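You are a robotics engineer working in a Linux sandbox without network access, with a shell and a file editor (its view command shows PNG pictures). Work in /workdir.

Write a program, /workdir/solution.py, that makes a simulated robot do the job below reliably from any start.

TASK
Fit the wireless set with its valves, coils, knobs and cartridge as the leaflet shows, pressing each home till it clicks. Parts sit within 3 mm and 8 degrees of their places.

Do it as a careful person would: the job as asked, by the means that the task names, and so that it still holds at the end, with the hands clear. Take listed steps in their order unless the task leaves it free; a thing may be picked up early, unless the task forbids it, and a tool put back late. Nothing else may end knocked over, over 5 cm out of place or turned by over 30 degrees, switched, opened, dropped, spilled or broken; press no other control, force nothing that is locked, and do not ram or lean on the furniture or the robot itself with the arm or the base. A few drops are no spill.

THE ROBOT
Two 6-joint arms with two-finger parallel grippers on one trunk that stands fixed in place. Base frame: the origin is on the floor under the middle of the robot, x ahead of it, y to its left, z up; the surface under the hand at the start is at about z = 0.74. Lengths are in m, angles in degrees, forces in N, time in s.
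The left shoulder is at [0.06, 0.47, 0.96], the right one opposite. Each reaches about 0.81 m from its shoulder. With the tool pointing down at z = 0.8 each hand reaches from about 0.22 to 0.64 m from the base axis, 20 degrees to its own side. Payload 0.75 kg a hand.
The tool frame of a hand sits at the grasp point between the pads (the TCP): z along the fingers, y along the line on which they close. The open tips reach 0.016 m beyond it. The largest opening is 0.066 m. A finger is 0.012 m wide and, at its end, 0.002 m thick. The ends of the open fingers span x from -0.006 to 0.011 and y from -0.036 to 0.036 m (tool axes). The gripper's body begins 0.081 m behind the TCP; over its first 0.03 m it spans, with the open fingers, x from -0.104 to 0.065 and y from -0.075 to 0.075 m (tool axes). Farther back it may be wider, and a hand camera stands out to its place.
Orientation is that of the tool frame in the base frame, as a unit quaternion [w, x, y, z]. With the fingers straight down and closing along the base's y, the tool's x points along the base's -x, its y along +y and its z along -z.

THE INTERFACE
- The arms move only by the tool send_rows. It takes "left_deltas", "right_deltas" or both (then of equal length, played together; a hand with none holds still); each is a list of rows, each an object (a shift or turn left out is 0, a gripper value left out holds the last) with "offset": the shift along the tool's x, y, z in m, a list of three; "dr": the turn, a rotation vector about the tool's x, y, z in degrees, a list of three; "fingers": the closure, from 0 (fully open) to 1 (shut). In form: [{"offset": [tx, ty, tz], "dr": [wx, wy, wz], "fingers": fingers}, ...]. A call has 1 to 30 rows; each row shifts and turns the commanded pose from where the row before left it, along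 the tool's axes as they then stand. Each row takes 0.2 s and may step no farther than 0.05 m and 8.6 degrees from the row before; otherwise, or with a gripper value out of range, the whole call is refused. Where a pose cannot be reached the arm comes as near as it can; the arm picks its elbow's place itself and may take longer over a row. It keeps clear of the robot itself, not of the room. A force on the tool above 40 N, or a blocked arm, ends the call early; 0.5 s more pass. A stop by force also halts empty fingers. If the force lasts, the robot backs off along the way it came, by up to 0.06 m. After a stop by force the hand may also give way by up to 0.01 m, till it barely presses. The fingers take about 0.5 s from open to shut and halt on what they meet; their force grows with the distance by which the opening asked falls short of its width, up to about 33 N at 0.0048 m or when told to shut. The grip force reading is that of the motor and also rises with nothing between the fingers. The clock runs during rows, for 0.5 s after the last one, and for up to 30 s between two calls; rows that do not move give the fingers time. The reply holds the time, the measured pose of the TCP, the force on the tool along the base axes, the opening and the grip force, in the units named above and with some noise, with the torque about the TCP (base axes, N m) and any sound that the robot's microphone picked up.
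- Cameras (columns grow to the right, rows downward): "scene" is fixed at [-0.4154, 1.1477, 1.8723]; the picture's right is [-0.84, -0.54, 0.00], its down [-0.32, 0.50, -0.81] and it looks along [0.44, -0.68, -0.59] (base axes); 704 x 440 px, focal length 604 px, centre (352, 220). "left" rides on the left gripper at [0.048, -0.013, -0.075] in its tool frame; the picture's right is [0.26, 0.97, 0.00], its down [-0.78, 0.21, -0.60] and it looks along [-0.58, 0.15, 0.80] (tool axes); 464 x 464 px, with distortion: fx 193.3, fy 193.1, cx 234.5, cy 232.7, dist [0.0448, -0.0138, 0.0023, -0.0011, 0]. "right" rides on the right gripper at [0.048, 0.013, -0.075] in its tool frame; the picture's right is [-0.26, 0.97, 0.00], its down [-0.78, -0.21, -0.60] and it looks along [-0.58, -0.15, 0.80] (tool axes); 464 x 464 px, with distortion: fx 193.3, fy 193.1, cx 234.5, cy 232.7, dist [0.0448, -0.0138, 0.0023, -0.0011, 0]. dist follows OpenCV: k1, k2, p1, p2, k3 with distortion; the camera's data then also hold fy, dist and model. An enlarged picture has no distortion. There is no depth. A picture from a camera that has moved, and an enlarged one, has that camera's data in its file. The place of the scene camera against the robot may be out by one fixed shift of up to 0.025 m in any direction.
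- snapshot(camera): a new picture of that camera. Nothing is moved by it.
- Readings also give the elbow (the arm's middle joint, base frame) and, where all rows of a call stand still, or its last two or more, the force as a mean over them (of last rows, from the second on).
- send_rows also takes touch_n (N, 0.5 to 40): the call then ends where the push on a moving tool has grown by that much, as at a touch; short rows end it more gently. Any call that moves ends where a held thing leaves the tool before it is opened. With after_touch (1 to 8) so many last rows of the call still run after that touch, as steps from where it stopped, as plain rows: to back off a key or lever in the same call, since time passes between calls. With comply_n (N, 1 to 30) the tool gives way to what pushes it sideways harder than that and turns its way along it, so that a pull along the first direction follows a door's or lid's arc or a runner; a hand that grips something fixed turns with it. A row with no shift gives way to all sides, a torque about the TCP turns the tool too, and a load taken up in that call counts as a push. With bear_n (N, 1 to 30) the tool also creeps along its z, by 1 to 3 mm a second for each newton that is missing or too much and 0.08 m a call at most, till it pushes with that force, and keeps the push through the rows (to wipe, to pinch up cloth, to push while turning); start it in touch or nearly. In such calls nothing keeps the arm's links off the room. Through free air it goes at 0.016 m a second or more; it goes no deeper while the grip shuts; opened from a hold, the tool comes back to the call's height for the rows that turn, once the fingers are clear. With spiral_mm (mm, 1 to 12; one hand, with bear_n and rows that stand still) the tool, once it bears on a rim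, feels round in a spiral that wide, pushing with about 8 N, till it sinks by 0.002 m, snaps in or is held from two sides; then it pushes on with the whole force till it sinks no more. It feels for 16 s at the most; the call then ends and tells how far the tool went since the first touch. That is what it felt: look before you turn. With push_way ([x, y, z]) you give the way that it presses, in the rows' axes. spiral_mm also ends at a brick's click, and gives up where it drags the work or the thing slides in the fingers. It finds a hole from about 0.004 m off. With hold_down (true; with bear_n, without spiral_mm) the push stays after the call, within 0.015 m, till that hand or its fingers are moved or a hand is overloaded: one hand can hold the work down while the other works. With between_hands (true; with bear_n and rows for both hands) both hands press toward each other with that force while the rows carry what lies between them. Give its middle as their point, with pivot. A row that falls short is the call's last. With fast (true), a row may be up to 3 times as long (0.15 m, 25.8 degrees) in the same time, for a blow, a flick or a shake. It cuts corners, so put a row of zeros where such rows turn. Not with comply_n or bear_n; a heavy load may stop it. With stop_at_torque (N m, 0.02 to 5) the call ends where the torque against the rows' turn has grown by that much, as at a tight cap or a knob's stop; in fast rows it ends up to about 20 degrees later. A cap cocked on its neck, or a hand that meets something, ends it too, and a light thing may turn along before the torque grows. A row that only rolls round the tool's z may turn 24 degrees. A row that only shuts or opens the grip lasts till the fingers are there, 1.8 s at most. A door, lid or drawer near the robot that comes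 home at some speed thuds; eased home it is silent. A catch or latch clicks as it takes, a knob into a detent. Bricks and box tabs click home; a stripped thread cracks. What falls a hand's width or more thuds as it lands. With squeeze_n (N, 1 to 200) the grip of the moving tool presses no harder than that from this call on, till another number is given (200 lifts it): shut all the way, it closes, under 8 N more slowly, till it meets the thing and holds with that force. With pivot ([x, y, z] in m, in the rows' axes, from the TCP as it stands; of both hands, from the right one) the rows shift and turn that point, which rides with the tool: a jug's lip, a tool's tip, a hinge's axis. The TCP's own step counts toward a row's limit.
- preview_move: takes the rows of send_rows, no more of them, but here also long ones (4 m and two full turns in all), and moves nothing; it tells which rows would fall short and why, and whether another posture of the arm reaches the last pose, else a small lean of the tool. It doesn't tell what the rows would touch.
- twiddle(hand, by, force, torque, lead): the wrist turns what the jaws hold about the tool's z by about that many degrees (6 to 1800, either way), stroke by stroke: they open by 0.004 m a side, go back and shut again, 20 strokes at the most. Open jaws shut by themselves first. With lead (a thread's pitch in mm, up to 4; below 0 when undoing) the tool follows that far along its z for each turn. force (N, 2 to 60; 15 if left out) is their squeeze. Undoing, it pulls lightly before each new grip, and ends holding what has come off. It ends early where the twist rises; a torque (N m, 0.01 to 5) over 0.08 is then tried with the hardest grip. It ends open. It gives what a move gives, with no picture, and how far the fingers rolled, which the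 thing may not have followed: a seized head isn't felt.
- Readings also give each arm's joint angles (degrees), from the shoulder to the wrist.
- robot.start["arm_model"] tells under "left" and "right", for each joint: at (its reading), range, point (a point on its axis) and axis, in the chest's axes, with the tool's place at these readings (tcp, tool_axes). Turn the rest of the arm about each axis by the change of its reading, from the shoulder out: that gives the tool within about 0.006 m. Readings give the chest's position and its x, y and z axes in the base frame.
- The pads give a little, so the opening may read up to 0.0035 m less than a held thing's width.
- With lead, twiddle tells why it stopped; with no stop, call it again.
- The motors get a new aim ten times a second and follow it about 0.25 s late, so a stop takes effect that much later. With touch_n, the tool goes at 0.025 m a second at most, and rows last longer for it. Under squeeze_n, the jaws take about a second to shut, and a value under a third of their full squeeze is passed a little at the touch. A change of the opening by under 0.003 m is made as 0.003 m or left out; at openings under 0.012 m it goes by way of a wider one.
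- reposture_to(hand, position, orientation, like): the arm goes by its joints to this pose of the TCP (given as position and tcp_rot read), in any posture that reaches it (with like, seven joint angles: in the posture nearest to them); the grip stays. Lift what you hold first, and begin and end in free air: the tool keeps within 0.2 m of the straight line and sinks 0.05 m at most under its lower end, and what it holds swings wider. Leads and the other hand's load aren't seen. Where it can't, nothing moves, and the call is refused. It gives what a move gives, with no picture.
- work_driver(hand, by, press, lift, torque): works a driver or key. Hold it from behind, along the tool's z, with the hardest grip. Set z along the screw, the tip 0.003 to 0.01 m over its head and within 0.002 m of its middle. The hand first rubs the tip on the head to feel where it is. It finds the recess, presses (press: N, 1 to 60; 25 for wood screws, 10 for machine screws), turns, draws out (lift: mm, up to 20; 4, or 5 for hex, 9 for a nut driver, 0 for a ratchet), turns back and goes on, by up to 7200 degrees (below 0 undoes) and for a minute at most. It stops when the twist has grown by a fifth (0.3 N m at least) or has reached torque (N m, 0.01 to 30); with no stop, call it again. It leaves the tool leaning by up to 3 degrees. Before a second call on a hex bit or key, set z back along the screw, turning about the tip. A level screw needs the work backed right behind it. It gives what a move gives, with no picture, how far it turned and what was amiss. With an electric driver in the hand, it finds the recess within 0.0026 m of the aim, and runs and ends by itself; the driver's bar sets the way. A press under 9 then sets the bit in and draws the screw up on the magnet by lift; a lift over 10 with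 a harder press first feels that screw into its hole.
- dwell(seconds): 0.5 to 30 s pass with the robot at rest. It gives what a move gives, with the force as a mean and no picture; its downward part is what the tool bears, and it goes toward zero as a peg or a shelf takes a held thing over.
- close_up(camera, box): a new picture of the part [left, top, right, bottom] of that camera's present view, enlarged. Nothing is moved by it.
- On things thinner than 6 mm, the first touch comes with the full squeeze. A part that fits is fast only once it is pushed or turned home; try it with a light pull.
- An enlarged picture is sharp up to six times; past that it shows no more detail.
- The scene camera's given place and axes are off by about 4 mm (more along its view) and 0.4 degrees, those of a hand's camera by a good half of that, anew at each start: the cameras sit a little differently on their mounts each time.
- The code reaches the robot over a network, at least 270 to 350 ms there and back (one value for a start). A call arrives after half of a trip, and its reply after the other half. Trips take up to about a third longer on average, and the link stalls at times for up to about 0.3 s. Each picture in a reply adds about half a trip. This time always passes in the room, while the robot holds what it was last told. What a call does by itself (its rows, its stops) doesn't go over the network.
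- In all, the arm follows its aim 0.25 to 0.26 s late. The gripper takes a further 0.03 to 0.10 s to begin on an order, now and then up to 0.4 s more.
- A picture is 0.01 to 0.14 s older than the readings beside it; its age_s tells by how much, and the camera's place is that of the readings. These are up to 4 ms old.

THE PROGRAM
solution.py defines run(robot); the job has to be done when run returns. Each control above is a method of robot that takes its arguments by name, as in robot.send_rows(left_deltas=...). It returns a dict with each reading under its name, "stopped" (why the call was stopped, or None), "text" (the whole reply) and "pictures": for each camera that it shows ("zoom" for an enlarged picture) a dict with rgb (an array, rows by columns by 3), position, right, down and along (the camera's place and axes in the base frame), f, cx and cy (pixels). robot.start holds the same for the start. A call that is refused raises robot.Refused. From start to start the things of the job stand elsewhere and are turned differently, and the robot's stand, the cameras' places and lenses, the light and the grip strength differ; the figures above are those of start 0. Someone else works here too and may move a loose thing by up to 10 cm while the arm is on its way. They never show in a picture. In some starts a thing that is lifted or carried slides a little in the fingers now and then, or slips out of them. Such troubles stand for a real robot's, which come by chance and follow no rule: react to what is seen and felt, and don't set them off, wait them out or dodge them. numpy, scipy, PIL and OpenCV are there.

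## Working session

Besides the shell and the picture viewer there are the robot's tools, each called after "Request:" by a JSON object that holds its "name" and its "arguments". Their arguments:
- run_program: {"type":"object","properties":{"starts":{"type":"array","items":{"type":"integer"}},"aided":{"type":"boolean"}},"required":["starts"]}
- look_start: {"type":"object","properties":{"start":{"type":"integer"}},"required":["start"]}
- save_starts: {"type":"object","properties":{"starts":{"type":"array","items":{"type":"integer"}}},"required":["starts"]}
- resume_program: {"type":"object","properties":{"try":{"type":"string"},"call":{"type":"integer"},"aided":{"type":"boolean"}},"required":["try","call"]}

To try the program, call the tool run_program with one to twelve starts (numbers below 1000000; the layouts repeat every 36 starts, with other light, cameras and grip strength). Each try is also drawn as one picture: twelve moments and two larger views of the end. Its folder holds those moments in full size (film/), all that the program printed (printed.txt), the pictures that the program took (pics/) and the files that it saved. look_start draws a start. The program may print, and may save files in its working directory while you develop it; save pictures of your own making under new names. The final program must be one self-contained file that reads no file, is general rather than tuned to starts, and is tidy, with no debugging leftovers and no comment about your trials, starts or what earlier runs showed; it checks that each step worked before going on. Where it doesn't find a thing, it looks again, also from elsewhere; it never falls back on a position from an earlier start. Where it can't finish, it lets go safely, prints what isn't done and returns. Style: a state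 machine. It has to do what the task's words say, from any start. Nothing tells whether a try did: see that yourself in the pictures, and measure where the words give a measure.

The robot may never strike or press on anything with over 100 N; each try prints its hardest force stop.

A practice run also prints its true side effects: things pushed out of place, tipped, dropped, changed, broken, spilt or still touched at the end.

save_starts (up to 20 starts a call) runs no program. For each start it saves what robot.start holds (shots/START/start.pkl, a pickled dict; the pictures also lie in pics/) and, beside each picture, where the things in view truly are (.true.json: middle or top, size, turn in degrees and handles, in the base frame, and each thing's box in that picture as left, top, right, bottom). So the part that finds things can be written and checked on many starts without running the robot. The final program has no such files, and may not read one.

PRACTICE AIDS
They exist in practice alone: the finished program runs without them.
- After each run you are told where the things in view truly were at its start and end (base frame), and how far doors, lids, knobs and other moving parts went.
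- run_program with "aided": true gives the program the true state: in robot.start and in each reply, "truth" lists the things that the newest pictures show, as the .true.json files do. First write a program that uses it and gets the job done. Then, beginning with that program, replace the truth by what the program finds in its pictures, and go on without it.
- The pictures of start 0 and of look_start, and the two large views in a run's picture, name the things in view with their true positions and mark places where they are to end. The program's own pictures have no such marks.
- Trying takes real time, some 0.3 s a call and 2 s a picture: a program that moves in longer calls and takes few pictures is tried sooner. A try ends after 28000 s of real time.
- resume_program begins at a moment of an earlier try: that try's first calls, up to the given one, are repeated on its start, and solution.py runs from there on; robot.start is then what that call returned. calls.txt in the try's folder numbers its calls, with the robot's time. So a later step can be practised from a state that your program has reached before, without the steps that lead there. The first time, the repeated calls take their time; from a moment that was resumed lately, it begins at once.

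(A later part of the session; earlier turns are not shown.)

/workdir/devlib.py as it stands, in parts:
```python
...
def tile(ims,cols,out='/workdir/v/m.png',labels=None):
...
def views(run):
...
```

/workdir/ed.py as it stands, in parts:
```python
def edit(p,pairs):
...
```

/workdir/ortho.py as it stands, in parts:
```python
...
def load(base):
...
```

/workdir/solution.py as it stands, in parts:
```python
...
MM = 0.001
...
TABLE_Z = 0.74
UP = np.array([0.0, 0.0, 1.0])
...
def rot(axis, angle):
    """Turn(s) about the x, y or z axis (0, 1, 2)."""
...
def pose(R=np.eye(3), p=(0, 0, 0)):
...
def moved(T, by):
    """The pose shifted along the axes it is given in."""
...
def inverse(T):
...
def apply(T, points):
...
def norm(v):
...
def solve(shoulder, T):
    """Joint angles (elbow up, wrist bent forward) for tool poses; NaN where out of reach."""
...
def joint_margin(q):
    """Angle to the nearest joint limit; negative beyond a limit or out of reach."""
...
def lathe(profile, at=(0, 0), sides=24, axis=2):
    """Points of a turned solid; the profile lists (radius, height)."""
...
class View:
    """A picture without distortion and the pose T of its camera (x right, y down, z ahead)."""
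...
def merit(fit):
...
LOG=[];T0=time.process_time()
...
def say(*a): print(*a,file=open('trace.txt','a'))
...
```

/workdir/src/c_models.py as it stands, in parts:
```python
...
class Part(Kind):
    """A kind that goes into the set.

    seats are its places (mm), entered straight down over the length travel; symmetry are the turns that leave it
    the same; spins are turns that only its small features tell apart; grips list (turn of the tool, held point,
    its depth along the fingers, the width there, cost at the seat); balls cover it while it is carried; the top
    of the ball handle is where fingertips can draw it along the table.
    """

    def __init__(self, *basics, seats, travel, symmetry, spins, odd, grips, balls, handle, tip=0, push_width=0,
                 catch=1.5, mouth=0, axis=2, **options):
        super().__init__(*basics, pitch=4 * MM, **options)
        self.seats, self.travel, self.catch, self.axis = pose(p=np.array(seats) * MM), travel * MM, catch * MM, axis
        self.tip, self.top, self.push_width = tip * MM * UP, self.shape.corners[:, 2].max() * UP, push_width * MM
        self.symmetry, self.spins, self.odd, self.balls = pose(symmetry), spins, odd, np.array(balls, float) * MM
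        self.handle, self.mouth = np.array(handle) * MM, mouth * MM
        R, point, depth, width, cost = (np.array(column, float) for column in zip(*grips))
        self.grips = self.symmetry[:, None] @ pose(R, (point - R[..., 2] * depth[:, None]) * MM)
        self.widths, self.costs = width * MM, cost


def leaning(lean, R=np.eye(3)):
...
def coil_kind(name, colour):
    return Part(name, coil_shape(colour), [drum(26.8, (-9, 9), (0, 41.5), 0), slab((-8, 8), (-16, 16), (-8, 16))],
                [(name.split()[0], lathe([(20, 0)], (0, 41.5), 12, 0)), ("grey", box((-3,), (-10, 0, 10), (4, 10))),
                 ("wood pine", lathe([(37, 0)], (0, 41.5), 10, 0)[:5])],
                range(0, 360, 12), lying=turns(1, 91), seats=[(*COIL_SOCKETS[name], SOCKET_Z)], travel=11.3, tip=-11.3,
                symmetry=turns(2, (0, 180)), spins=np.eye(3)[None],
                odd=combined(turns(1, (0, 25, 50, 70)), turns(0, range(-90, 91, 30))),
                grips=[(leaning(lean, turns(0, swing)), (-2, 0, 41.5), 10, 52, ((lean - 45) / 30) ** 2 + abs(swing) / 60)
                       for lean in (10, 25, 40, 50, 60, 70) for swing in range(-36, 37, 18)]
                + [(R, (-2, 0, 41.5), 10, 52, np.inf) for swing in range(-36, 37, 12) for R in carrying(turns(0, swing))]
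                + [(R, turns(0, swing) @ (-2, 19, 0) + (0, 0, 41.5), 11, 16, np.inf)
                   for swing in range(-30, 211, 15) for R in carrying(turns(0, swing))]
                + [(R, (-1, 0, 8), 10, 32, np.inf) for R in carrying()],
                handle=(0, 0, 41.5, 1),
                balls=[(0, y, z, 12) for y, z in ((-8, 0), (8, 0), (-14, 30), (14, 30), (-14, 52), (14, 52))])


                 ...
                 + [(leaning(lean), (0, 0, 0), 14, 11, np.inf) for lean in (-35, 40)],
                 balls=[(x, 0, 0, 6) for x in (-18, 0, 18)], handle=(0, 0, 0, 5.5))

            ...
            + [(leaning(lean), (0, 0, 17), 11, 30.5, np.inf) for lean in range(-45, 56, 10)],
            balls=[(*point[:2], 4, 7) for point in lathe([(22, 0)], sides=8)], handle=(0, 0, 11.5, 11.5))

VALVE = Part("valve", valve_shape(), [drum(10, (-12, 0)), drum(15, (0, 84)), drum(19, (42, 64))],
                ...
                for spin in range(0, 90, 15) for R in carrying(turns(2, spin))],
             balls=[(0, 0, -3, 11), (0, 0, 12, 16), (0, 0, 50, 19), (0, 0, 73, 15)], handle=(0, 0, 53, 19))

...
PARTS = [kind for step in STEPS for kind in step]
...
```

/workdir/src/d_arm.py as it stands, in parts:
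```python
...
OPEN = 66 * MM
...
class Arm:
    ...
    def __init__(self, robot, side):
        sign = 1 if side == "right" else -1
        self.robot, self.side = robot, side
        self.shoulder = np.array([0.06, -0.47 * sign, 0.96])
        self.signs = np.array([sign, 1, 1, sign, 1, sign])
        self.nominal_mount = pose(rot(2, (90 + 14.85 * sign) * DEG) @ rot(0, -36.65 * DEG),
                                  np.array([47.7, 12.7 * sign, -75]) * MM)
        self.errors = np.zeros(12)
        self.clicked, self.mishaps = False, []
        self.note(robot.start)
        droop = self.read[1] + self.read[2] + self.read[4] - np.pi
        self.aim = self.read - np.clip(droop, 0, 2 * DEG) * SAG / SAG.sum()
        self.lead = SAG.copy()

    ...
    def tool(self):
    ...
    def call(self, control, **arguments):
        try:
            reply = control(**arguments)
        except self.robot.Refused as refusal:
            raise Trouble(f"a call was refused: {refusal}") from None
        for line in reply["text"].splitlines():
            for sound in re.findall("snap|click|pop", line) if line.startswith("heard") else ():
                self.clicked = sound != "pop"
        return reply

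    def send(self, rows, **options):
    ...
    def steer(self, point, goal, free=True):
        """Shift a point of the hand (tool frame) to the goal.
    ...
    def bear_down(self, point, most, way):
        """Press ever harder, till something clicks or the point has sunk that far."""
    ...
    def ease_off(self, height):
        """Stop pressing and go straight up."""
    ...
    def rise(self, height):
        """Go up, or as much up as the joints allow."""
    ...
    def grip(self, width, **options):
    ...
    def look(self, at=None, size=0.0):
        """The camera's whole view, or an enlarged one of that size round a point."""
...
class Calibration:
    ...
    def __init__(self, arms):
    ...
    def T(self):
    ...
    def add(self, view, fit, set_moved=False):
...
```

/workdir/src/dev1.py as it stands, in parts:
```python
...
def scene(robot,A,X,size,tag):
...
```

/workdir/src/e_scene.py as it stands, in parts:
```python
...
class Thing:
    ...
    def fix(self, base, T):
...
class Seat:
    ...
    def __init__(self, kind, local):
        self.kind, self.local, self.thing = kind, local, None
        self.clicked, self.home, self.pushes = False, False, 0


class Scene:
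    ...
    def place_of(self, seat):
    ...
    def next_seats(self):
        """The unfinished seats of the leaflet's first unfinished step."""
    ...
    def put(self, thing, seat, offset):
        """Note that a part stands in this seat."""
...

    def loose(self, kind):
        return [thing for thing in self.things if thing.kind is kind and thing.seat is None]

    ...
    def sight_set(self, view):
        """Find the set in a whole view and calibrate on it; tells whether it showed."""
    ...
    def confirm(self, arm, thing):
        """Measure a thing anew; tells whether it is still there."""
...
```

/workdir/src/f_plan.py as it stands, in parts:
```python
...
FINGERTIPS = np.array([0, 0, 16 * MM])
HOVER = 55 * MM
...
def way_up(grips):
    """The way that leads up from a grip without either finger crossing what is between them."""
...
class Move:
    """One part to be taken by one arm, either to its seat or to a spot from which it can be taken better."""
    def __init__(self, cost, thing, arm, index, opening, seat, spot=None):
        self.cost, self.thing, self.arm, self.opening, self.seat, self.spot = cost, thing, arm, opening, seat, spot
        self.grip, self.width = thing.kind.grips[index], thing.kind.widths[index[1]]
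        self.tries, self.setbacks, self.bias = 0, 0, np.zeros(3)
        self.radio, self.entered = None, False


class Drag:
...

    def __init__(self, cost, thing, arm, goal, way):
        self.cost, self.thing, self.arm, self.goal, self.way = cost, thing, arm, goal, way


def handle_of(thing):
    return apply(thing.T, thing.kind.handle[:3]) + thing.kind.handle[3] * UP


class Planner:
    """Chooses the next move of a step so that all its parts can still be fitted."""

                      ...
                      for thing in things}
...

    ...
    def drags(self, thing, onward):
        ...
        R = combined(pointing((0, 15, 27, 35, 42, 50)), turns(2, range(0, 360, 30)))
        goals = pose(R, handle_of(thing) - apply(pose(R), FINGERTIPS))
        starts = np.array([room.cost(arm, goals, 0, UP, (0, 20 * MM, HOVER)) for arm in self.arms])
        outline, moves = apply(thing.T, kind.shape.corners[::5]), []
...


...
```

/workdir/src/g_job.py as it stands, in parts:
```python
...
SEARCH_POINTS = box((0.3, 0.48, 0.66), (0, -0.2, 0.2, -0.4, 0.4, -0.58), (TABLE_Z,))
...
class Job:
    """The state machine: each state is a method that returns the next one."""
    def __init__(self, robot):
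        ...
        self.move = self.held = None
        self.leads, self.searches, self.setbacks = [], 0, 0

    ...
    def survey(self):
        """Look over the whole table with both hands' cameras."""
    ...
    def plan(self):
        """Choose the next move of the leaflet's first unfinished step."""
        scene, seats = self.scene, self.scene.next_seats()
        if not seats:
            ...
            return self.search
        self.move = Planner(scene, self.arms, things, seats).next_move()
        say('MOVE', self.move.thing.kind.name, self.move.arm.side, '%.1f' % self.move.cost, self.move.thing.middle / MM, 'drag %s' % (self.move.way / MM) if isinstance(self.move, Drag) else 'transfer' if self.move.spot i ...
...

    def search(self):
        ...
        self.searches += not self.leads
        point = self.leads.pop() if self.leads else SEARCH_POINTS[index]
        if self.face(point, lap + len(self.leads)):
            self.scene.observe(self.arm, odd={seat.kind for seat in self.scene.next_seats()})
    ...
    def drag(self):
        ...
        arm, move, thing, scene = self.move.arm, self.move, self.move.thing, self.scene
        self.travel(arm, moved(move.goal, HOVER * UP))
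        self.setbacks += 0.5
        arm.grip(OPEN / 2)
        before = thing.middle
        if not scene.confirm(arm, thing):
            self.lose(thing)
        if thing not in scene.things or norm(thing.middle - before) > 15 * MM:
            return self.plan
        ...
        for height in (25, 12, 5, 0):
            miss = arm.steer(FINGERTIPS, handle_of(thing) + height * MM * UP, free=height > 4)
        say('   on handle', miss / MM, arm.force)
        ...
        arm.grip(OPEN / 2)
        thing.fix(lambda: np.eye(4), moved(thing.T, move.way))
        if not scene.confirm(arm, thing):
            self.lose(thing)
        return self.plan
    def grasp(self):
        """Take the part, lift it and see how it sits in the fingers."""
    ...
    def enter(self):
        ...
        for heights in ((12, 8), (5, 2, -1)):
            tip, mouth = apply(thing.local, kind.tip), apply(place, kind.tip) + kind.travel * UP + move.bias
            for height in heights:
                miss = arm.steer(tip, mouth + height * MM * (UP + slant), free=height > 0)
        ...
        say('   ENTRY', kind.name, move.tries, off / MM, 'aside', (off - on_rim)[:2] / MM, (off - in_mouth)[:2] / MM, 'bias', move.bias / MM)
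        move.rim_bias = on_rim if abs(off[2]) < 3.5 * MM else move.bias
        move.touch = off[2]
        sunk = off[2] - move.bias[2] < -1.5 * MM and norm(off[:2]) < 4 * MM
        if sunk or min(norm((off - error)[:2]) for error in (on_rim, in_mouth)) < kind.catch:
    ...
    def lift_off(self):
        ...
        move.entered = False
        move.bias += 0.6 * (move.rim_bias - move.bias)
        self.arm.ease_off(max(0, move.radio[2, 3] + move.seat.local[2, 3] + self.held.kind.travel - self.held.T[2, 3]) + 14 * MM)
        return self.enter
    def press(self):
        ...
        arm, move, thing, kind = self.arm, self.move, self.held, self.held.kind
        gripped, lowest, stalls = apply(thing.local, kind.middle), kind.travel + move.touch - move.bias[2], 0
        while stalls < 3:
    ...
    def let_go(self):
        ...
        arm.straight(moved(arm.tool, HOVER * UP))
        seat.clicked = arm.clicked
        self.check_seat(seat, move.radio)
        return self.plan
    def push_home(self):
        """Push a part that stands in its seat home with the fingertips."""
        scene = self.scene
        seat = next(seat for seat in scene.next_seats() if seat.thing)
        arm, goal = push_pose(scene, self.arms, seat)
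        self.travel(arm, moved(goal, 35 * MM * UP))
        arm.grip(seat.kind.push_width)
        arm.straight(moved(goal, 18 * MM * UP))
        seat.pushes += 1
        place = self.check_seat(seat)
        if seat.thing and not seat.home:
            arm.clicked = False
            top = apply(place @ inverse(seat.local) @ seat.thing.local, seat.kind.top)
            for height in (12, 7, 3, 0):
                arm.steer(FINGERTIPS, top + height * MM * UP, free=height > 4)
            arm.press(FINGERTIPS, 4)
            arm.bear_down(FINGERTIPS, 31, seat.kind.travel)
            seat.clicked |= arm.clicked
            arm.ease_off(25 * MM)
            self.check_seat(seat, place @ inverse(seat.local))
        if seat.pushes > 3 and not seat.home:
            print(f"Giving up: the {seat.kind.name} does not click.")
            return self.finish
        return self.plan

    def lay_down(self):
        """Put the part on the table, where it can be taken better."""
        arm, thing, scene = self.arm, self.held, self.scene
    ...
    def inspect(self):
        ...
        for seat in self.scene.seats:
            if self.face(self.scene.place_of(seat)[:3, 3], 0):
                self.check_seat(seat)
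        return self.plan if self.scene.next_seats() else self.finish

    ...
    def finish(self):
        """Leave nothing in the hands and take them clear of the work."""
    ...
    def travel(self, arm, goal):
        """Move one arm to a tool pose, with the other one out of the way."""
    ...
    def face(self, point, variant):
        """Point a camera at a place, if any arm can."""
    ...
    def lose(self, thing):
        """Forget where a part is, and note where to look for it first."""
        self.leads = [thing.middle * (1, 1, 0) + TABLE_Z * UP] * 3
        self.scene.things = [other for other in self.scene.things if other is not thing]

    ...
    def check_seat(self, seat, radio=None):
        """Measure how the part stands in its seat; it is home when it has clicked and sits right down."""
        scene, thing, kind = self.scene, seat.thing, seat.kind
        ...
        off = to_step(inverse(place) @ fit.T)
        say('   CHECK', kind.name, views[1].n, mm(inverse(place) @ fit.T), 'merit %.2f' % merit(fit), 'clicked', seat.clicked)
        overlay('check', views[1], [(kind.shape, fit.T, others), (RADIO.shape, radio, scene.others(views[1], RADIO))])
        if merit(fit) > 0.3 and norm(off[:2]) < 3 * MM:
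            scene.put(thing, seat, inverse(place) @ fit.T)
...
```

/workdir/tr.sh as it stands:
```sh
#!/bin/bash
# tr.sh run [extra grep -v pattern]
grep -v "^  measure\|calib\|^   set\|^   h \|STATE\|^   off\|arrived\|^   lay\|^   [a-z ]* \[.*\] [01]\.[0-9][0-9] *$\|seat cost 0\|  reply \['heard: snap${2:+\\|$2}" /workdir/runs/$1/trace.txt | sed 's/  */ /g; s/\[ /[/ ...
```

Request:
{"name": "run_program", "arguments": {"starts": [7,9,11,17]}}

```text
start 7: the program ran to its end; ended at 1397 s after 939 calls; force stops 0; side effects: none; picture: runs/033_start7/film.png
truly, at the start (base frame, m): wireless set middle [0.4, -0.059, 0.782], turned -94.0 degrees; radio valve middle [0.605, -0.289, 0.758], turned -64.0 degrees; radio valve middle [0.311, -0.338, 0.757], turned 129.0 degrees; radio valve middle [0.579, -0.412, 0.758], turned 30.0 degrees; red coil middle [0.587, 0.397, 0.749], turned 89.0 degrees; green coil middle [0.575, 0.227, 0.749], turned 72.0 degrees; tuning knob middle [0.278, 0.196, 0.751], turned -150.0 degrees; tuning knob middle [0.388, 0.278, 0.751], turned 1.0 degrees; yellow cartridge middle [0.385, -0.469, 0.746], turned -175.0 degrees; cartridge rest middle [0.385, -0.346, 0.746], turned -93.0 degrees; valve block middle [0.526, -0.418, 0.752], turned -81.0 degrees; coil block middle [0.517, 0.299, 0.752], turned -96.0 degrees
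truly, at the end (base frame, m): wireless set middle [0.4, -0.059, 0.782], turned -94.0 degrees; radio valve middle [0.451, -0.043, 0.857], turned 176.0 degrees; radio valve middle [0.446, -0.117, 0.857], turned -4.0 degrees; radio valve middle [0.441, -0.192, 0.857], turned 176.0 degrees; red coil middle [0.456, 0.089, 0.847], turned 86.0 degrees; green coil middle [0.453, 0.04, 0.847], turned 87.0 degrees; tuning knob middle [0.363, 0.049, 0.821], turned 115.0 degrees; tuning knob middle [0.348, -0.161, 0.821], turned -79.0 degrees; cartridge rest middle [0.385, -0.346, 0.746], turned -93.0 degrees; valve block middle [0.526, -0.418, 0.752], turned -81.0 degrees

start 9: the program ran to its end; ended at 1218 s after 827 calls; force stops 0; side effects: none; picture: runs/033_start9/film.png
truly, at the start (base frame, m): wireless set middle [0.44, -0.146, 0.782], turned -90.0 degrees; radio valve middle [0.635, -0.613, 0.758], turned -69.0 degrees; radio valve middle [0.604, -0.151, 0.758], turned -42.0 degrees; radio valve middle [0.386, -0.593, 0.758], turned 95.0 degrees; red coil middle [0.369, 0.278, 0.749], turned 77.0 degrees; green coil middle [0.29, 0.122, 0.749], turned -120.0 degrees; tuning knob middle [0.249, -0.107, 0.751], turned 55.0 degrees; tuning knob middle [0.604, 0.001, 0.751], turned 169.0 degrees; yellow cartridge middle [0.616, -0.249, 0.746], turned 142.0 degrees; coil block middle [0.495, 0.164, 0.752], turned -90.0 degrees; cartridge rest middle [0.38, -0.446, 0.746], turned -90.0 degrees; valve block middle [0.562, -0.491, 0.752], turned -85.0 degrees
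truly, at the end (base frame, m): wireless set middle [0.44, -0.146, 0.782], turned -90.0 degrees; radio valve middle [0.49, -0.277, 0.857], turned -90.0 degrees; radio valve middle [0.491, -0.2, 0.858], turned 180.0 degrees; radio valve middle [0.49, -0.126, 0.857], turned 180.0 degrees; red coil middle [0.485, 0.006, 0.847], turned 90.0 degrees; green coil middle [0.485, -0.043, 0.847], turned 92.0 degrees; tuning knob middle [0.395, -0.041, 0.821], turned -75.0 degrees; tuning knob middle [0.395, -0.251, 0.821], turned -161.0 degrees; yellow cartridge middle [0.395, -0.145, 0.816], turned 90.0 degrees; cartridge rest middle [0.38, -0.446, 0.746], turned -90.0 degrees; wooden key middle [0.345, 0.643, 0.747], turned -85.0 degrees

start 11: the program ran to its end; ended at 1076 s after 737 calls; force stops 0; side effects: none; picture: runs/033_start11/film.png
truly, at the start (base frame, m): wireless set middle [0.548, -0.103, 0.782], turned -90.0 degrees; radio valve middle [0.505, -0.572, 0.758], turned 175.0 degrees; radio valve middle [0.67, -0.324, 0.758], turned 0.0 degrees; radio valve middle [0.421, -0.329, 0.758], turned 58.0 degrees; red coil middle [0.537, 0.338, 0.749], turned -45.0 degrees; green coil middle [0.689, 0.113, 0.749], turned 170.0 degrees; tuning knob middle [0.503, 0.242, 0.751], turned -78.0 degrees; tuning knob middle [0.348, 0.106, 0.751], turned 86.0 degrees; yellow cartridge middle [0.414, -0.489, 0.746], turned -116.0 degrees; cartridge rest middle [0.48, -0.396, 0.746], turned -90.0 degrees; coil block middle [0.595, 0.214, 0.752], turned -90.0 degrees; valve block middle [0.597, -0.438, 0.752], turned -90.0 degrees
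truly, at the end (base frame, m): wireless set middle [0.548, -0.103, 0.782], turned -90.0 degrees; radio valve middle [0.597, -0.159, 0.857], turned 180.0 degrees; radio valve middle [0.596, -0.233, 0.857], turned -90.0 degrees; radio valve middle [0.597, -0.082, 0.858], turned 180.0 degrees; red coil middle [0.593, 0.049, 0.847], turned 90.0 degrees; green coil middle [0.593, 0.0, 0.847], turned 90.0 degrees; tuning knob middle [0.503, 0.002, 0.821], turned -150.0 degrees; tuning knob middle [0.502, -0.208, 0.821], turned -30.0 degrees; yellow cartridge middle [0.503, -0.103, 0.816], turned 90.0 degrees; cartridge rest middle [0.48, -0.396, 0.746], turned -90.0 degrees

start 17: the program ran to its end; ended at 1134 s after 787 calls; force stops 0; side effects: none; picture: runs/033_start17/film.png
truly, at the start (base frame, m): wireless set middle [0.469, -0.156, 0.782], turned -93.0 degrees; radio valve middle [0.428, -0.679, 0.758], turned -84.0 degrees; radio valve middle [0.305, -0.31, 0.758], turned 14.0 degrees; radio valve middle [0.527, -0.644, 0.758], turned -99.0 degrees; red coil middle [0.319, -0.145, 0.749], turned -36.0 degrees; green coil middle [0.404, 0.227, 0.749], turned 80.0 degrees; tuning knob middle [0.244, 0.093, 0.751], turned 90.0 degrees; tuning knob middle [0.39, 0.151, 0.751], turned -26.0 degrees; yellow cartridge middle [0.642, -0.283, 0.746], turned 74.0 degrees; coil block middle [0.495, 0.164, 0.752], turned -90.0 degrees; cartridge rest middle [0.38, -0.446, 0.746], turned -90.0 degrees; valve block middle [0.481, -0.524, 0.752], turned -88.0 degrees; leaflet middle [0.737, -0.013, 0.873], turned -94.0 degrees
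truly, at the end (base frame, m): wireless set middle [0.469, -0.156, 0.782], turned -93.0 degrees; radio valve middle [0.515, -0.288, 0.858], turned 177.0 degrees; radio valve middle [0.519, -0.138, 0.857], turned -93.0 degrees; radio valve middle [0.516, -0.213, 0.857], turned -93.0 degrees; red coil middle [0.521, -0.006, 0.847], turned 88.0 degrees; green coil middle [0.518, -0.055, 0.847], turned 88.0 degrees; tuning knob middle [0.419, -0.259, 0.821], turned -3.0 degrees; tuning knob middle [0.429, -0.049, 0.821], turned -168.0 degrees; yellow cartridge middle [0.424, -0.154, 0.816], turned 87.0 degrees; cartridge rest middle [0.38, -0.446, 0.746], turned -90.0 degrees; valve block middle [0.481, -0.523, 0.752], turned -88.0 degrees
```

```bash
cd /workdir && ./sm.py 033; grep -h -A6 "drag \[" runs/033_*/trace.txt | grep -v "STATE\|arrived" | sed 's/  */ /g' | head -40
```

```text
033_start7  Crep* Kleppp* Klep* Rleep* >Gl_ Glep* Vreepp*(z0.1 m0.43) Vrepeepepepp*(z2.9 m0.24) ~Vr~S ~Vr~S ~Vr~ ~Vr~SS >Vr_ !right arm was stopped:  1 (right hand): held thing left tool; commande!S Vr_ Vrep*(z1.6 m0.48) I(z6.1 m0.46)P(z5.1 m0.38) I(z5.2 m0.47) cpu182 | 
033_start9  Cre* Krepp* ~Kl~ ~Kl~ >Kl_ Krepp* Glep* Rlepep* Vreep* ~Vr~ Vreepp*(z-2.2 m0.20)S×12 Vr !right arm was stopped:  7 (right hand): held thing left tool; commande!S Vrepp*(z3.6 m0.58) I(z3.5 m0.52)(z3.3 m0.60) cpu159 | 
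033_start11  Cree* Klep* Krepp* Rlepe* >Gl !left arm cannot reach there! Gleep* Vreep×4* Vreepp* >Vr_ Vreepp* I cpu124 | 
033_start17  Crep* Krep×4* Klep* Gle* >Rr_ Rle* Vreepeeppepeppepp* Vrepp* >Vreepp* I cpu121 | 
MOVE valve right 4.8 [ 580. -407.5 756.9] drag [35. -0. 0.]
 measure 309 valve [ 581.8 -409.2 760.3] merit 0.77 known
 on handle [2.6 0.6 4.4] [2.4 1.1 5.5]
 drawn [-8.6 -1.6 3.9]
 measure 310 valve [ 594.6 -408.2 755.2] merit 0.36 known
--
MOVE valve right 4.8 [ 584. -405.1 759.3] drag [26.8 22.5 0. ]
 measure 320 valve [ 590.7 -407.9 758.2] merit 0.57 known
 measure 321 valve [ 589.2 -407.3 760.4] merit 0.50 known
 on handle [ 1.4 -1.5 5.2] [-7.9 -2.8 7.9]
 drawn [-8.7 -3.8 2.4]
--
MOVE valve right 4.9 [ 577.4 -405.8 755.2] drag [35. -0. 0.]
 measure 332 valve [ 580.7 -411.8 755.9] merit 0.82 known
 on handle [ 0.5 -1.3 2.1] [-8.1 -1.4 3.2]
 drawn [-9.2 -0.5 2.4]
 measure 333 valve [ 588.8 -410.3 755.6] merit 0.86 known
--
MOVE valve right 4.8 [ 588.8 -410.3 755.6] drag [35. -0. 0.]
 measure 334 valve [ 593.1 -407.3 756.2] merit 0.66 known
 on handle [0.7 0.8 2.4] [1.6 1.5 4.1]
 drawn [-7. -2.5 5.8]
 measure 335 valve [ 628.5 -407.2 756.3] merit 0.00 known
--
MOVE knob left 5.5 [590.7 15.3 750.3] drag [12.2 68.9 0. ]
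 measure 110 knob [606.5 4.7 751. ] merit 0.83 known
MOVE knob left 5.8 [606.5 4.7 751. ] drag [-12.2 68.9 0. ]
 measure 111 knob [604.5 1.6 752.4] merit 0.80 known
 on handle [1. 0.3 1.1] [-6.3 4.9 2. ]
 drawn [ 8.3 -7.5 0. ]
 measure 112 knob [589.2 68.4 752.6] merit 0.80 known
--
MOVE valve right 5.2 [ 587.1 -163.8 755.3] drag [ 12.2 -68.9 0. ]
 measure 235 valve [ 597.5 -138.7 758.3] merit 0.60 known
MOVE valve right 3.3 [ 597.5 -138.7 758.3] 
```

```bash
cd /workdir
cp solution.py v/solution_033.py; for r in 033_start17 033_start7; do ./tr.sh $r '^ *press ' | sed -n '/MOVE valve/,$p' | grep "ENTRY\|PRESSED\|respun\|MOVE\|held" | cut -c1-100 | head -$([ $r = 033_start7 ] && echo 24 || echo 22); echo; done
```

```text
MOVE valve right 0.1 [317. -312.2 758.9] 
held 201 [0.2 -0.4 -1. 1. 0.9 0.3] merit 0.66
held 202 [0.1 0.1 1.4 0.7 -0.3 0.4] merit 0.70
 ENTRY valve 1 [0.5 -0.1 2.2] aside [0.3 2.5] [0.2 5.1] bias [0. 0. 0.]
 ENTRY valve 2 [1.6 -2.7 2. ] aside [1.5 -0.2] [1.3 2.4] bias [0.1 -1.6 1.3]
 PRESSED height 11.7 tilt 2.6 slid 0.4 False
 ENTRY valve 3 [2.1 -2.9 3.2] aside [1.9 0.8] [1.8 3.3] bias [0.1 -2.1 1.7]
 ENTRY valve 4 [1.2 -3.9 2.5] aside [1.1 -1. ] [1. 1.4] bias [0.2 -3.1 2.6]
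 PRESSED height 9.1 tilt 2.9 slid 0.5 False
 PRESSED height 11.0 tilt 2.3 slid 0.1 False
 ENTRY valve 5 [1.8 -4.4 2.4] aside [1.6 -1.6] [1.4 0.8] bias [0.1 -3. 2.5]
 PRESSED height 11.0 tilt 1.0 slid 0.4 False
 ENTRY valve 6 [1.4 -3.2 2.2] aside [1.2 -0.6] [0.9 1.8] bias [0.2 -2.9 2.4]
 PRESSED height 10.1 tilt 1.0 slid 0.4 False
 PRESSED height 9.5 tilt 1.7 slid 0.6 False
 ENTRY valve 7 [0.1 -3.2 1.3] aside [-0. -1.7] [-0.2 0.7] bias [0.2 -2.7 2.3]
 PRESSED height 6.8 tilt 1.3 slid 0.1 False
 PRESSED height 4.5 tilt 1.0 slid 0.3 False
 PRESSED height 0.5 tilt 0.9 slid 0.4 True
MOVE valve right 1.0 [537.7 -646.5 758.3] 
held 286 [0. 0.4 -0.2 0.8 -1.2 -1.3] merit 0.71
held 287 [-0.1 0.6 -2.9 -0.2 -0.9 -0.2] merit 0.72

MOVE valve right 0.3 [606.2 -285.8 757. ] 
held 223 [0.3 -0.5 -0.3 0.1 0.3 0.2] merit 0.77
held 224 [-0.3 0.1 -0.7 -0.3 0.9 -0.5] merit 0.69
 ENTRY valve 1 [1.3 -0. 1.5] aside [3.6 0.3] [6.9 0.7] bias [0. 0. 0.]
 ENTRY valve 2 [-2.2 -0.5 0.1] aside [-2. -0.5] [1.3 -0. ] bias [-1.4 -0.2 0.9]
 PRESSED height 7.0 tilt 1.9 slid 0.4 False
 PRESSED height 4.7 tilt 1.2 slid 0.3 False
 PRESSED height 0.8 tilt 2.1 slid 0.5 True
MOVE valve right 1.9 [311.1 -337.3 756.5] 
held 255 [0.6 0. -1.4 1.5 -0. 0.1] merit 0.70
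held 256 [0.4 -0.9 -1.3 -0.3 -0.9 -2.5] merit 0.58
 ENTRY valve 1 [-1.1 -1.1 0.1] aside [-1.1 -0.9] [-1. 2.8] bias [0. 0. 0.]
 PRESSED height 10.6 tilt 2.0 slid 2.7 False
 ENTRY valve 2 [-0.4 0.9 1.4] aside [-0.1 3.7] [0.4 8.1] bias [-0. -0.1 0. ]
 ENTRY valve 3 [0.1 -2.5 1. ] aside [0.2 -0.4] [0.5 3.9] bias [-0.2 -1.7 0.8]
 PRESSED height 11.4 tilt 0.5 slid 0.2 False
 ENTRY valve 4 [0.1 -1.7 0.2] aside [0.1 -1.3] [0.4 3. ] bias [-0.2 -1.9 0.9]
 PRESSED height 10.1 tilt 1.5 slid 1.3 False
 ENTRY valve 5 [-0.5 -0.5 0. ] aside [-0.5 -0.4] [-0.3 4.4] bias [-0.1 -1. 0.5]
 PRESSED height 7.2 tilt 0.9 slid 0.3 False
 PRESSED height 5.0 tilt 0.4 slid 0.2 False
 PRESSED height 1.1 tilt 0.2 slid 0.5 True
MOVE valve right 4.8 [580. -407.5 756.9] drag [35. -0. 0.]
MOVE valve right 4.8 [584. -405.1 759.3] drag [26.8 22.5 0. ]
```

```bash
cd /workdir && cat > p1.py <<'E'
from ed import edit
edit('c_models.py',[
("handle=(0, 0, 41.5, 1),","handles=[(*point, 8) for point in lathe([(20, 0)], (0, 41.5), 8, 0)],"),
("handle=(0, 0, 0, 5.5)","handles=[(0, 0, 0, 5.5)]"),
("handle=(0, 0, 11.5, 11.5))","\n            handles=[(*point, 11.5) for point in lathe([(6, 11.5)], sides=4)])"),
("sides=8)], \n","sides=8)],\n"),
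("handle=(0, 0, 53, 19)","handles=[(0, 0, 53, 19)]"),
("balls, handle, tip","balls, handles, tip"),
("self.handle, self.mouth = np.array(handle) * MM","self.handles, self.mouth = np.array(handles) * MM"),
("the top\n    of the ball handle is where fingertips can draw it along the table.","handles\n    are balls by whose tops the fingertips can draw it along the table."),
])
edit('f_plan.py',[
(("def handle_of","class Planner"),""),
("""    def __init__(self, cost, thing, arm, goal, way):
        self.cost, self.thing, self.arm, self.goal, self.way = cost, thing, arm, goal, way
""","""    def __init__(self, cost, thing, arm, goal, way):
        self.cost, self.thing, self.arm, self.way = cost, thing, arm, way
        self.touch = moved(goal, -thing.middle)
"""),
("""        goals = pose(R, handle_of(thing) - apply(pose(R), FINGERTIPS))
""","""        tops = apply(thing.T, kind.handles[:, :3]) + kind.handles[:, 3:] * UP
        goals = pose(R, tops[:, None] - apply(pose(R), FINGERTIPS)).reshape(-1, 4, 4)
"""),
("        self.tries, self.setbacks, self.bias = 0, 0, np.zeros(3)\n","        self.tries, self.setbacks = 0, 0\n        self.bias, self.drift = np.zeros(3), np.zeros(3)\n"),
])
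edit('d_arm.py',[
("        self.clicked, self.mishaps = False, []\n","        self.clicked, self.pops, self.mishaps = False, [], []\n"),
("""                self.clicked = sound != "pop"
""","""                self.clicked = sound != "pop"
                self.pops += [self.tool[:3, 3]] * (sound == "pop")
"""),
])
edit('e_scene.py',[
("    def loose(self, kind):",'''    def vacate(self, seat):
        """Note that the part in this seat counts as loose again."""
        seat.thing.seat, seat.thing, seat.pushes = None, None, 0

    def lacks(self, kind):
        return sum(thing.kind is kind for thing in self.things) < kind.count

    def loose(self, kind):'''),
("self.clicked, self.home, self.pushes = False, False, 0","self.home, self.pushes = False, 0"),
])
edit('g_job.py',[
(("        scene, seats = self.scene, self.scene.next_seats()","        self.move = Planner"),'''        scene = self.scene
        for point in self.arms[0].pops + self.arms[1].pops:
            min(scene.seats, key=lambda seat: norm(scene.place_of(seat)[:2, 3] - point[:2])).home = False
        self.arms[0].pops, self.arms[1].pops = [], []
        self.leads = [(kind, point) for kind, point in self.leads if scene.lacks(kind)]
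        seats = scene.next_seats()
        if not seats:
            return self.inspect
        if any(seat.thing for seat in seats):
            return self.push_home
        things = [thing for kind in {seat.kind for seat in seats} for thing in scene.loose(kind)]
        if self.leads or not things or not scene.calibration.places:
            return self.search
'''),
("        point = self.leads.pop() if self.leads else SEARCH_POINTS[index]\n","        point = self.leads.pop()[1] if self.leads else SEARCH_POINTS[index]\n"),
("        self.leads = [thing.middle * (1, 1, 0) + TABLE_Z * UP] * 3\n","        self.leads = [(thing.kind, thing.middle * (1, 1, 0) + TABLE_Z * UP)] * 3\n"),
("self.travel(arm, moved(move.goal, HOVER * UP))","self.travel(arm, moved(move.touch, thing.middle + HOVER * UP))"),
("handle_of(thing) + height * MM * UP, free","apply(move.touch, FINGERTIPS) + thing.middle + height * MM * UP, free"),
("""        arm.grip(OPEN / 2)
        thing.fix(lambda: np.eye(4), moved(thing.T, move.way))
        if not scene.confirm(arm, thing):
            self.lose(thing)
""","""        thing.fix(lambda: np.eye(4), moved(thing.T, move.way))
        self.lose(thing)
"""),
("+ kind.travel * UP + move.bias\n","+ kind.travel * UP + move.bias - move.drift\n"),
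("""        move.rim_bias = on_rim if abs(off[2]) < 3.5 * MM else move.bias
        move.touch = off[2]
""","""        move.landing = (off, on_rim) if abs(off[2]) < 4 * MM else (move.bias, move.bias)
"""),
("""        move.bias += 0.6 * (move.rim_bias - move.bias)
""","""        off, on_rim = move.landing
        move.drift += 0.35 * np.clip(off - move.bias, -2 * MM, 2 * MM) * (1, 1, 0)
        move.bias += 0.6 * (on_rim - move.bias)
"""),
("kind.travel + move.touch - move.bias[2], 0","kind.travel + (move.landing[0] - move.bias)[2], 0"),
("""        seat.clicked = arm.clicked
        self.check_seat(seat, move.radio)""","""        seat.home = arm.clicked
        self.check_seat(seat, move.radio)"""),
(("        seat.pushes += 1\n","    def lay_down"),'''        seat.pushes += 1
        thing, kind, radio = seat.thing, seat.kind, self.check_seat(seat)
        top, seated_top = apply(radio @ thing.local, kind.top), apply(radio @ seat.local, kind.top)
        for height in (12, 7, 3, 0):
            arm.steer(FINGERTIPS, top + height * MM * UP, free=height > 4)
        arm.clicked = False
        arm.bear_down(FINGERTIPS, 31, top[2] - seated_top[2] + 7 * MM)
        seat.home, height = arm.clicked, apply(arm.tool, FINGERTIPS)[2] - seated_top[2]
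        say('   PUSHED height %.1f' % (height / MM), arm.clicked)
        arm.ease_off(25 * MM)
        self.check_seat(seat, radio)
        if not seat.home and (height < -6 * MM or seat.pushes > 2):
            scene.vacate(seat)
            self.setbacks += 1
            if height < -6 * MM:
                self.lose(thing)
        return self.plan

'''),
("""            if self.face(self.scene.place_of(seat)[:3, 3], 0):
                self.check_seat(seat)
""","""            if seat not in self.inspected:
                self.inspected.add(seat)
                if self.face(self.scene.place_of(seat)[:3, 3], 0):
                    self.check_seat(seat)
"""),
("self.leads, self.searches, self.setbacks = [], 0, 0","self.leads, self.inspected, self.searches, self.setbacks = [], set(), 0, 0"),
('"""Measure how the part stands in its seat; it is home when it has clicked and sits right down."""','"""Measure how the part stands in its seat, and give the set\'s pose; one that stands proud is not home."""'),
("'clicked', seat.clicked)","'clicked', seat.home)"),
(("        if merit(fit) > 0.3 and norm(off[:2]) < 3 * MM:","\n\ndef run"),'''        if merit(fit) > 0.5 and norm(off[:2]) < 3 * MM:
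            scene.put(thing, seat, inverse(place) @ fit.T)
            seat.home &= off[2] < 8 * MM
        return radio
'''),
])
E
python3 p1.py && ./build.sh && python3 plantest.py 2 8 9 11 32 0; cat > src/x2.py <<'E'

def run(robot):
    job=Job(robot);job.survey();sc=job.scene;rng=np.random.default_rng(int(abs(job.arm.read[0]*1e5)));used=[]
    order=[t for t in sc.things if t.kind in PARTS];rng.shuffle(order)
    for thing in order:
        try:
            P=Planner(sc,job.arms,[thing],[s for s in sc.seats if s.kind is thing.kind]);pick=P.picks[thing][:,0]+np.where(np.isfinite(thing.kind.costs),thing.kind.costs,1)
            b=np.unravel_index(pick.argmin(),pick.shape)
            if pick[b]>4: continue
            job.move=m=Move(0,thing,job.arms[b[0]],b[1:],P.picks[thing][:,1][b],None);m.spot=np.eye(4);arm=m.arm
            g=thing.T@m.grip;job.travel(arm,moved(g,HOVER*way_up(g)));sc.confirm(arm,thing);job.grasp()
            for _ in range(300):
                p=apply(sc.calibration.T,np.array([rng.uniform(-.16,.16),rng.uniform(-.07,.07),.135]));R=rot(2,rng.uniform(0,7))@leaning(rng.uniform(-45,45))
                if joint_margin(solve(arm.shoulder,pose(R,p)))>.1 and all(norm(p-u)>.075 for u in used): break
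            used.append(p);job.travel(arm,pose(R,p));arm.grip(OPEN);job.held=None;sc.things.remove(thing);arm.rise(.05);say('DROP',thing.kind.name,p/MM)
        except Trouble as e: say('T',e);job.held=None;job.arm.grip(OPEN);job.arm.rise(HOVER);sc.things=[t for t in sc.things if t is not thing]
    say('FIRST',len(LOG));out=[]
    for k,p in enumerate([(-.1,0,.066),(.1,0,.066),(-.1,0,.066),(.1,0,.066),(0,0,.066),(-.2,0,0),(.2,0,0)]):
        try:
            job.face(apply(sc.calibration.T,np.array(p)),k//2);arm=job.arm;v=arm.look();sc.sight_set(v)
            tiles=[View(robot.close_up(camera=arm.side,box=[x,y,x+116,y+116])['pictures']['zoom']) for y in(0,116,232) for x in(0,116,232,348)]
            big=np.concatenate([np.concatenate([t.rgb for t in tiles[r*4:r*4+4]],1) for r in range(3)],0)
            out.append(dict(n=v.n,T=v.T,big=cv2.imencode('.jpg',big,[1,94])[1],f=tiles[0].f,centre=tiles[0].centre,errors=arm.errors.copy()))
        except Trouble as e: say('T',e)
    pickle.dump(dict(views=out,place=sc.calibration.places[-1],things=[(t.kind.name,t.T) for t in sc.things],bounds=sc.bounds),open('odd.pkl','wb'));pickle.dump(LOG,open('views.pkl','wb'));job.finish()
E
cat src/x2.py >> solution.py
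```

```text
2 ~Gl70:6.0 5s
8 ~Gl70:8.9 >Gl111:3.1 6s
9 ~Kl70:5.8 >Vr90:3.7 6s
11 ~Gl35:6.7 >Gl61:3.6 Vr60:5.2 7s
32 ~Kl110:5.8 ~Vr35:5.3 8s
0 ~Gl35:4.8 7s
```

Request:
{"name": "run_program", "arguments": {"starts": [3,13,22,30]}}

```text
start 3: the program ran to its end; ended at 435 s after 297 calls; force stops 1, the hardest at 40 N; side effects: none; picture: runs/034_start3/film.png
truly, at the start (base frame, m): wireless set middle [0.44, -0.046, 0.782], turned -90.0 degrees; radio valve middle [0.55, -0.527, 0.757], turned -147.0 degrees; radio valve middle [0.34, -0.287, 0.758], turned 17.0 degrees; radio valve middle [0.618, -0.436, 0.758], turned 5.0 degrees; red coil middle [0.359, 0.37, 0.749], turned -101.0 degrees; green coil middle [0.37, 0.274, 0.749], turned 62.0 degrees; tuning knob middle [0.574, 0.395, 0.751], turned 119.0 degrees; tuning knob middle [0.236, 0.108, 0.751], turned 174.0 degrees; yellow cartridge middle [0.25, -0.033, 0.746], turned -179.0 degrees; coil block middle [0.495, 0.264, 0.752], turned -90.0 degrees; leaflet middle [0.669, 0.065, 0.873], turned -90.0 degrees; cartridge rest middle [0.38, -0.346, 0.746], turned -90.0 degrees
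truly, at the end (base frame, m): wireless set middle [0.44, -0.046, 0.782], turned -90.0 degrees; radio valve middle [0.546, -0.529, 0.757], turned -153.0 degrees; radio valve middle [0.34, -0.287, 0.758], turned 17.0 degrees; radio valve middle [0.56, -0.091, 0.761], turned -175.0 degrees; red coil middle [0.451, 0.082, 0.823], turned -131.0 degrees; green coil middle [0.483, -0.091, 0.826], turned 56.0 degrees; tuning knob middle [0.411, 0.003, 0.823], turned -49.0 degrees; tuning knob middle [0.273, 0.154, 0.751], turned 169.0 degrees; yellow cartridge middle [0.415, -0.076, 0.812], turned -120.0 degrees; cartridge rest middle [0.38, -0.346, 0.746], turned -90.0 degrees; valve block middle [0.506, -0.371, 0.752], turned -72.0 degrees

start 13: the program ran to its end; ended at 453 s after 317 calls; force stops 0; side effects: none; picture: runs/034_start13/film.png
truly, at the start (base frame, m): wireless set middle [0.404, -0.077, 0.782], turned -91.0 degrees; radio valve middle [0.238, -0.116, 0.758], turned 88.0 degrees; radio valve middle [0.256, -0.388, 0.758], turned -126.0 degrees; radio valve middle [0.279, -0.443, 0.757], turned -87.0 degrees; red coil middle [0.325, 0.293, 0.749], turned 22.0 degrees; green coil middle [0.371, 0.335, 0.749], turned -25.0 degrees; tuning knob middle [0.262, 0.192, 0.751], turned -141.0 degrees; tuning knob middle [0.554, 0.29, 0.751], turned 29.0 degrees; yellow cartridge middle [0.582, -0.371, 0.746], turned -118.0 degrees; coil block middle [0.43, 0.209, 0.752], turned -94.0 degrees; cartridge rest middle [0.331, -0.396, 0.746], turned -90.0 degrees; valve block middle [0.44, -0.431, 0.752], turned -90.0 degrees; leaflet middle [0.682, -0.056, 0.873], turned -93.0 degrees
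truly, at the end (base frame, m): wireless set middle [0.404, -0.077, 0.782], turned -91.0 degrees; radio valve middle [0.57, -0.062, 0.758], turned 6.0 degrees; radio valve middle [0.372, 0.059, 0.824], turned 60.0 degrees; radio valve middle [0.279, -0.443, 0.757], turned -87.0 degrees; red coil middle [0.35, -0.075, 0.825], turned -1.0 degrees; green coil middle [0.49, 0.168, 0.763], turned 170.0 degrees; tuning knob middle [0.467, -0.013, 0.817], turned -15.0 degrees; tuning knob middle [0.574, 0.067, 0.759], turned -165.0 degrees; yellow cartridge middle [0.32, -0.176, 0.812], turned 141.0 degrees; cartridge rest middle [0.331, -0.396, 0.746], turned -90.0 degrees; valve block middle [0.44, -0.431, 0.752], turned -90.0 degrees

start 22: the program ran to its end; ended at 426 s after 309 calls; force stops 0; side effects: wset valve is still touched; picture: runs/034_start22/film.png
truly, at the start (base frame, m): wireless set middle [0.423, -0.082, 0.782], turned 0.0 degrees; radio valve middle [0.503, -0.366, 0.758], turned 152.0 degrees; radio valve middle [0.658, -0.428, 0.757], turned -52.0 degrees; radio valve middle [0.318, -0.407, 0.758], turned 69.0 degrees; red coil middle [0.287, 0.323, 0.749], turned -89.0 degrees; green coil middle [0.341, 0.214, 0.749], turned 40.0 degrees; tuning knob middle [0.464, 0.098, 0.751], turned -35.0 degrees; tuning knob middle [0.377, 0.357, 0.751], turned -81.0 degrees; yellow cartridge middle [0.547, -0.216, 0.746], turned -176.0 degrees; coil block middle [0.495, 0.264, 0.752], turned -90.0 degrees; cartridge rest middle [0.38, -0.346, 0.746], turned -90.0 degrees
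truly, at the end (base frame, m): wireless set middle [0.423, -0.082, 0.782], turned 0.0 degrees; radio valve middle [0.406, -0.065, 0.829], turned -23.0 degrees; radio valve middle [0.184, -0.047, 0.758], turned -2.0 degrees; radio valve middle [0.605, -0.22, 0.758], turned -98.0 degrees; red coil middle [0.503, 0.05, 0.764], turned 86.0 degrees; green coil middle [0.347, -0.029, 0.821], turned 27.0 degrees; tuning knob middle [0.321, -0.163, 0.817], turned -60.0 degrees; tuning knob middle [0.56, -0.029, 0.829], turned -19.0 degrees; yellow cartridge middle [0.591, -0.161, 0.812], turned 53.0 degrees; cartridge rest middle [0.38, -0.346, 0.746], turned -90.0 degrees

start 30: the program ran to its end; ended at 463 s after 324 calls; force stops 0; side effects: none; picture: runs/034_start30/film.png
truly, at the start (base frame, m): wireless set middle [0.445, -0.074, 0.782], turned -91.0 degrees; radio valve middle [0.385, -0.37, 0.758], turned 155.0 degrees; radio valve middle [0.555, -0.306, 0.758], turned 36.0 degrees; radio valve middle [0.275, -0.439, 0.758], turned -177.0 degrees; red coil middle [0.572, 0.276, 0.749], turned -144.0 degrees; green coil middle [0.514, 0.364, 0.749], turned 104.0 degrees; tuning knob middle [0.347, 0.231, 0.751], turned -141.0 degrees; tuning knob middle [0.251, -0.106, 0.751], turned -22.0 degrees; yellow cartridge middle [0.402, -0.538, 0.746], turned 71.0 degrees; coil block middle [0.48, 0.25, 0.752], turned -111.0 degrees; cartridge rest middle [0.33, -0.396, 0.746], turned -90.0 degrees; leaflet middle [0.682, -0.018, 0.873], turned -91.0 degrees; valve block middle [0.491, -0.409, 0.752], turned -91.0 degrees
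truly, at the end (base frame, m): wireless set middle [0.445, -0.074, 0.782], turned -91.0 degrees; radio valve middle [0.45, -0.199, 0.824], turned -46.0 degrees; radio valve middle [0.555, -0.306, 0.758], turned 36.0 degrees; radio valve middle [0.482, -0.121, 0.834], turned 68.0 degrees; red coil middle [0.49, 0.045, 0.827], turned 14.0 degrees; green coil middle [0.486, -0.047, 0.827], turned -91.0 degrees; tuning knob middle [0.431, 0.011, 0.817], turned -22.0 degrees; tuning knob middle [0.359, -0.046, 0.817], turned 8.0 degrees; yellow cartridge middle [0.487, -0.229, 0.821], turned -95.0 degrees; cartridge rest middle [0.33, -0.396, 0.746], turned -90.0 degrees; valve block middle [0.491, -0.409, 0.752], turned -91.0 degrees
```

```bash
cd /workdir && cat runs/034_*/printed.txt; cat > t1.py <<'E'
from devlib import *
ims=[];lab=[]
for n in(3,13,22,30):
    D=pickle.load(open(f'runs/034_start{n}/odd.pkl','rb'));arms,V=views(f'034_start{n}')
    for d in D['views'][:2]+D['views'][4:6]: ims.append(V[d['n']].rgb[:400]);lab.append('%d %d'%(n,d['n']))
print(D['views'][0]['f'],D['views'][0]['centre'],cv2.imdecode(D['views'][0]['big'],1).shape)
tile(ims,4,labels=lab)
E
python3 t1.py
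```

```text
761.2 [911.5 910.4] (1392, 1856, 3)
```

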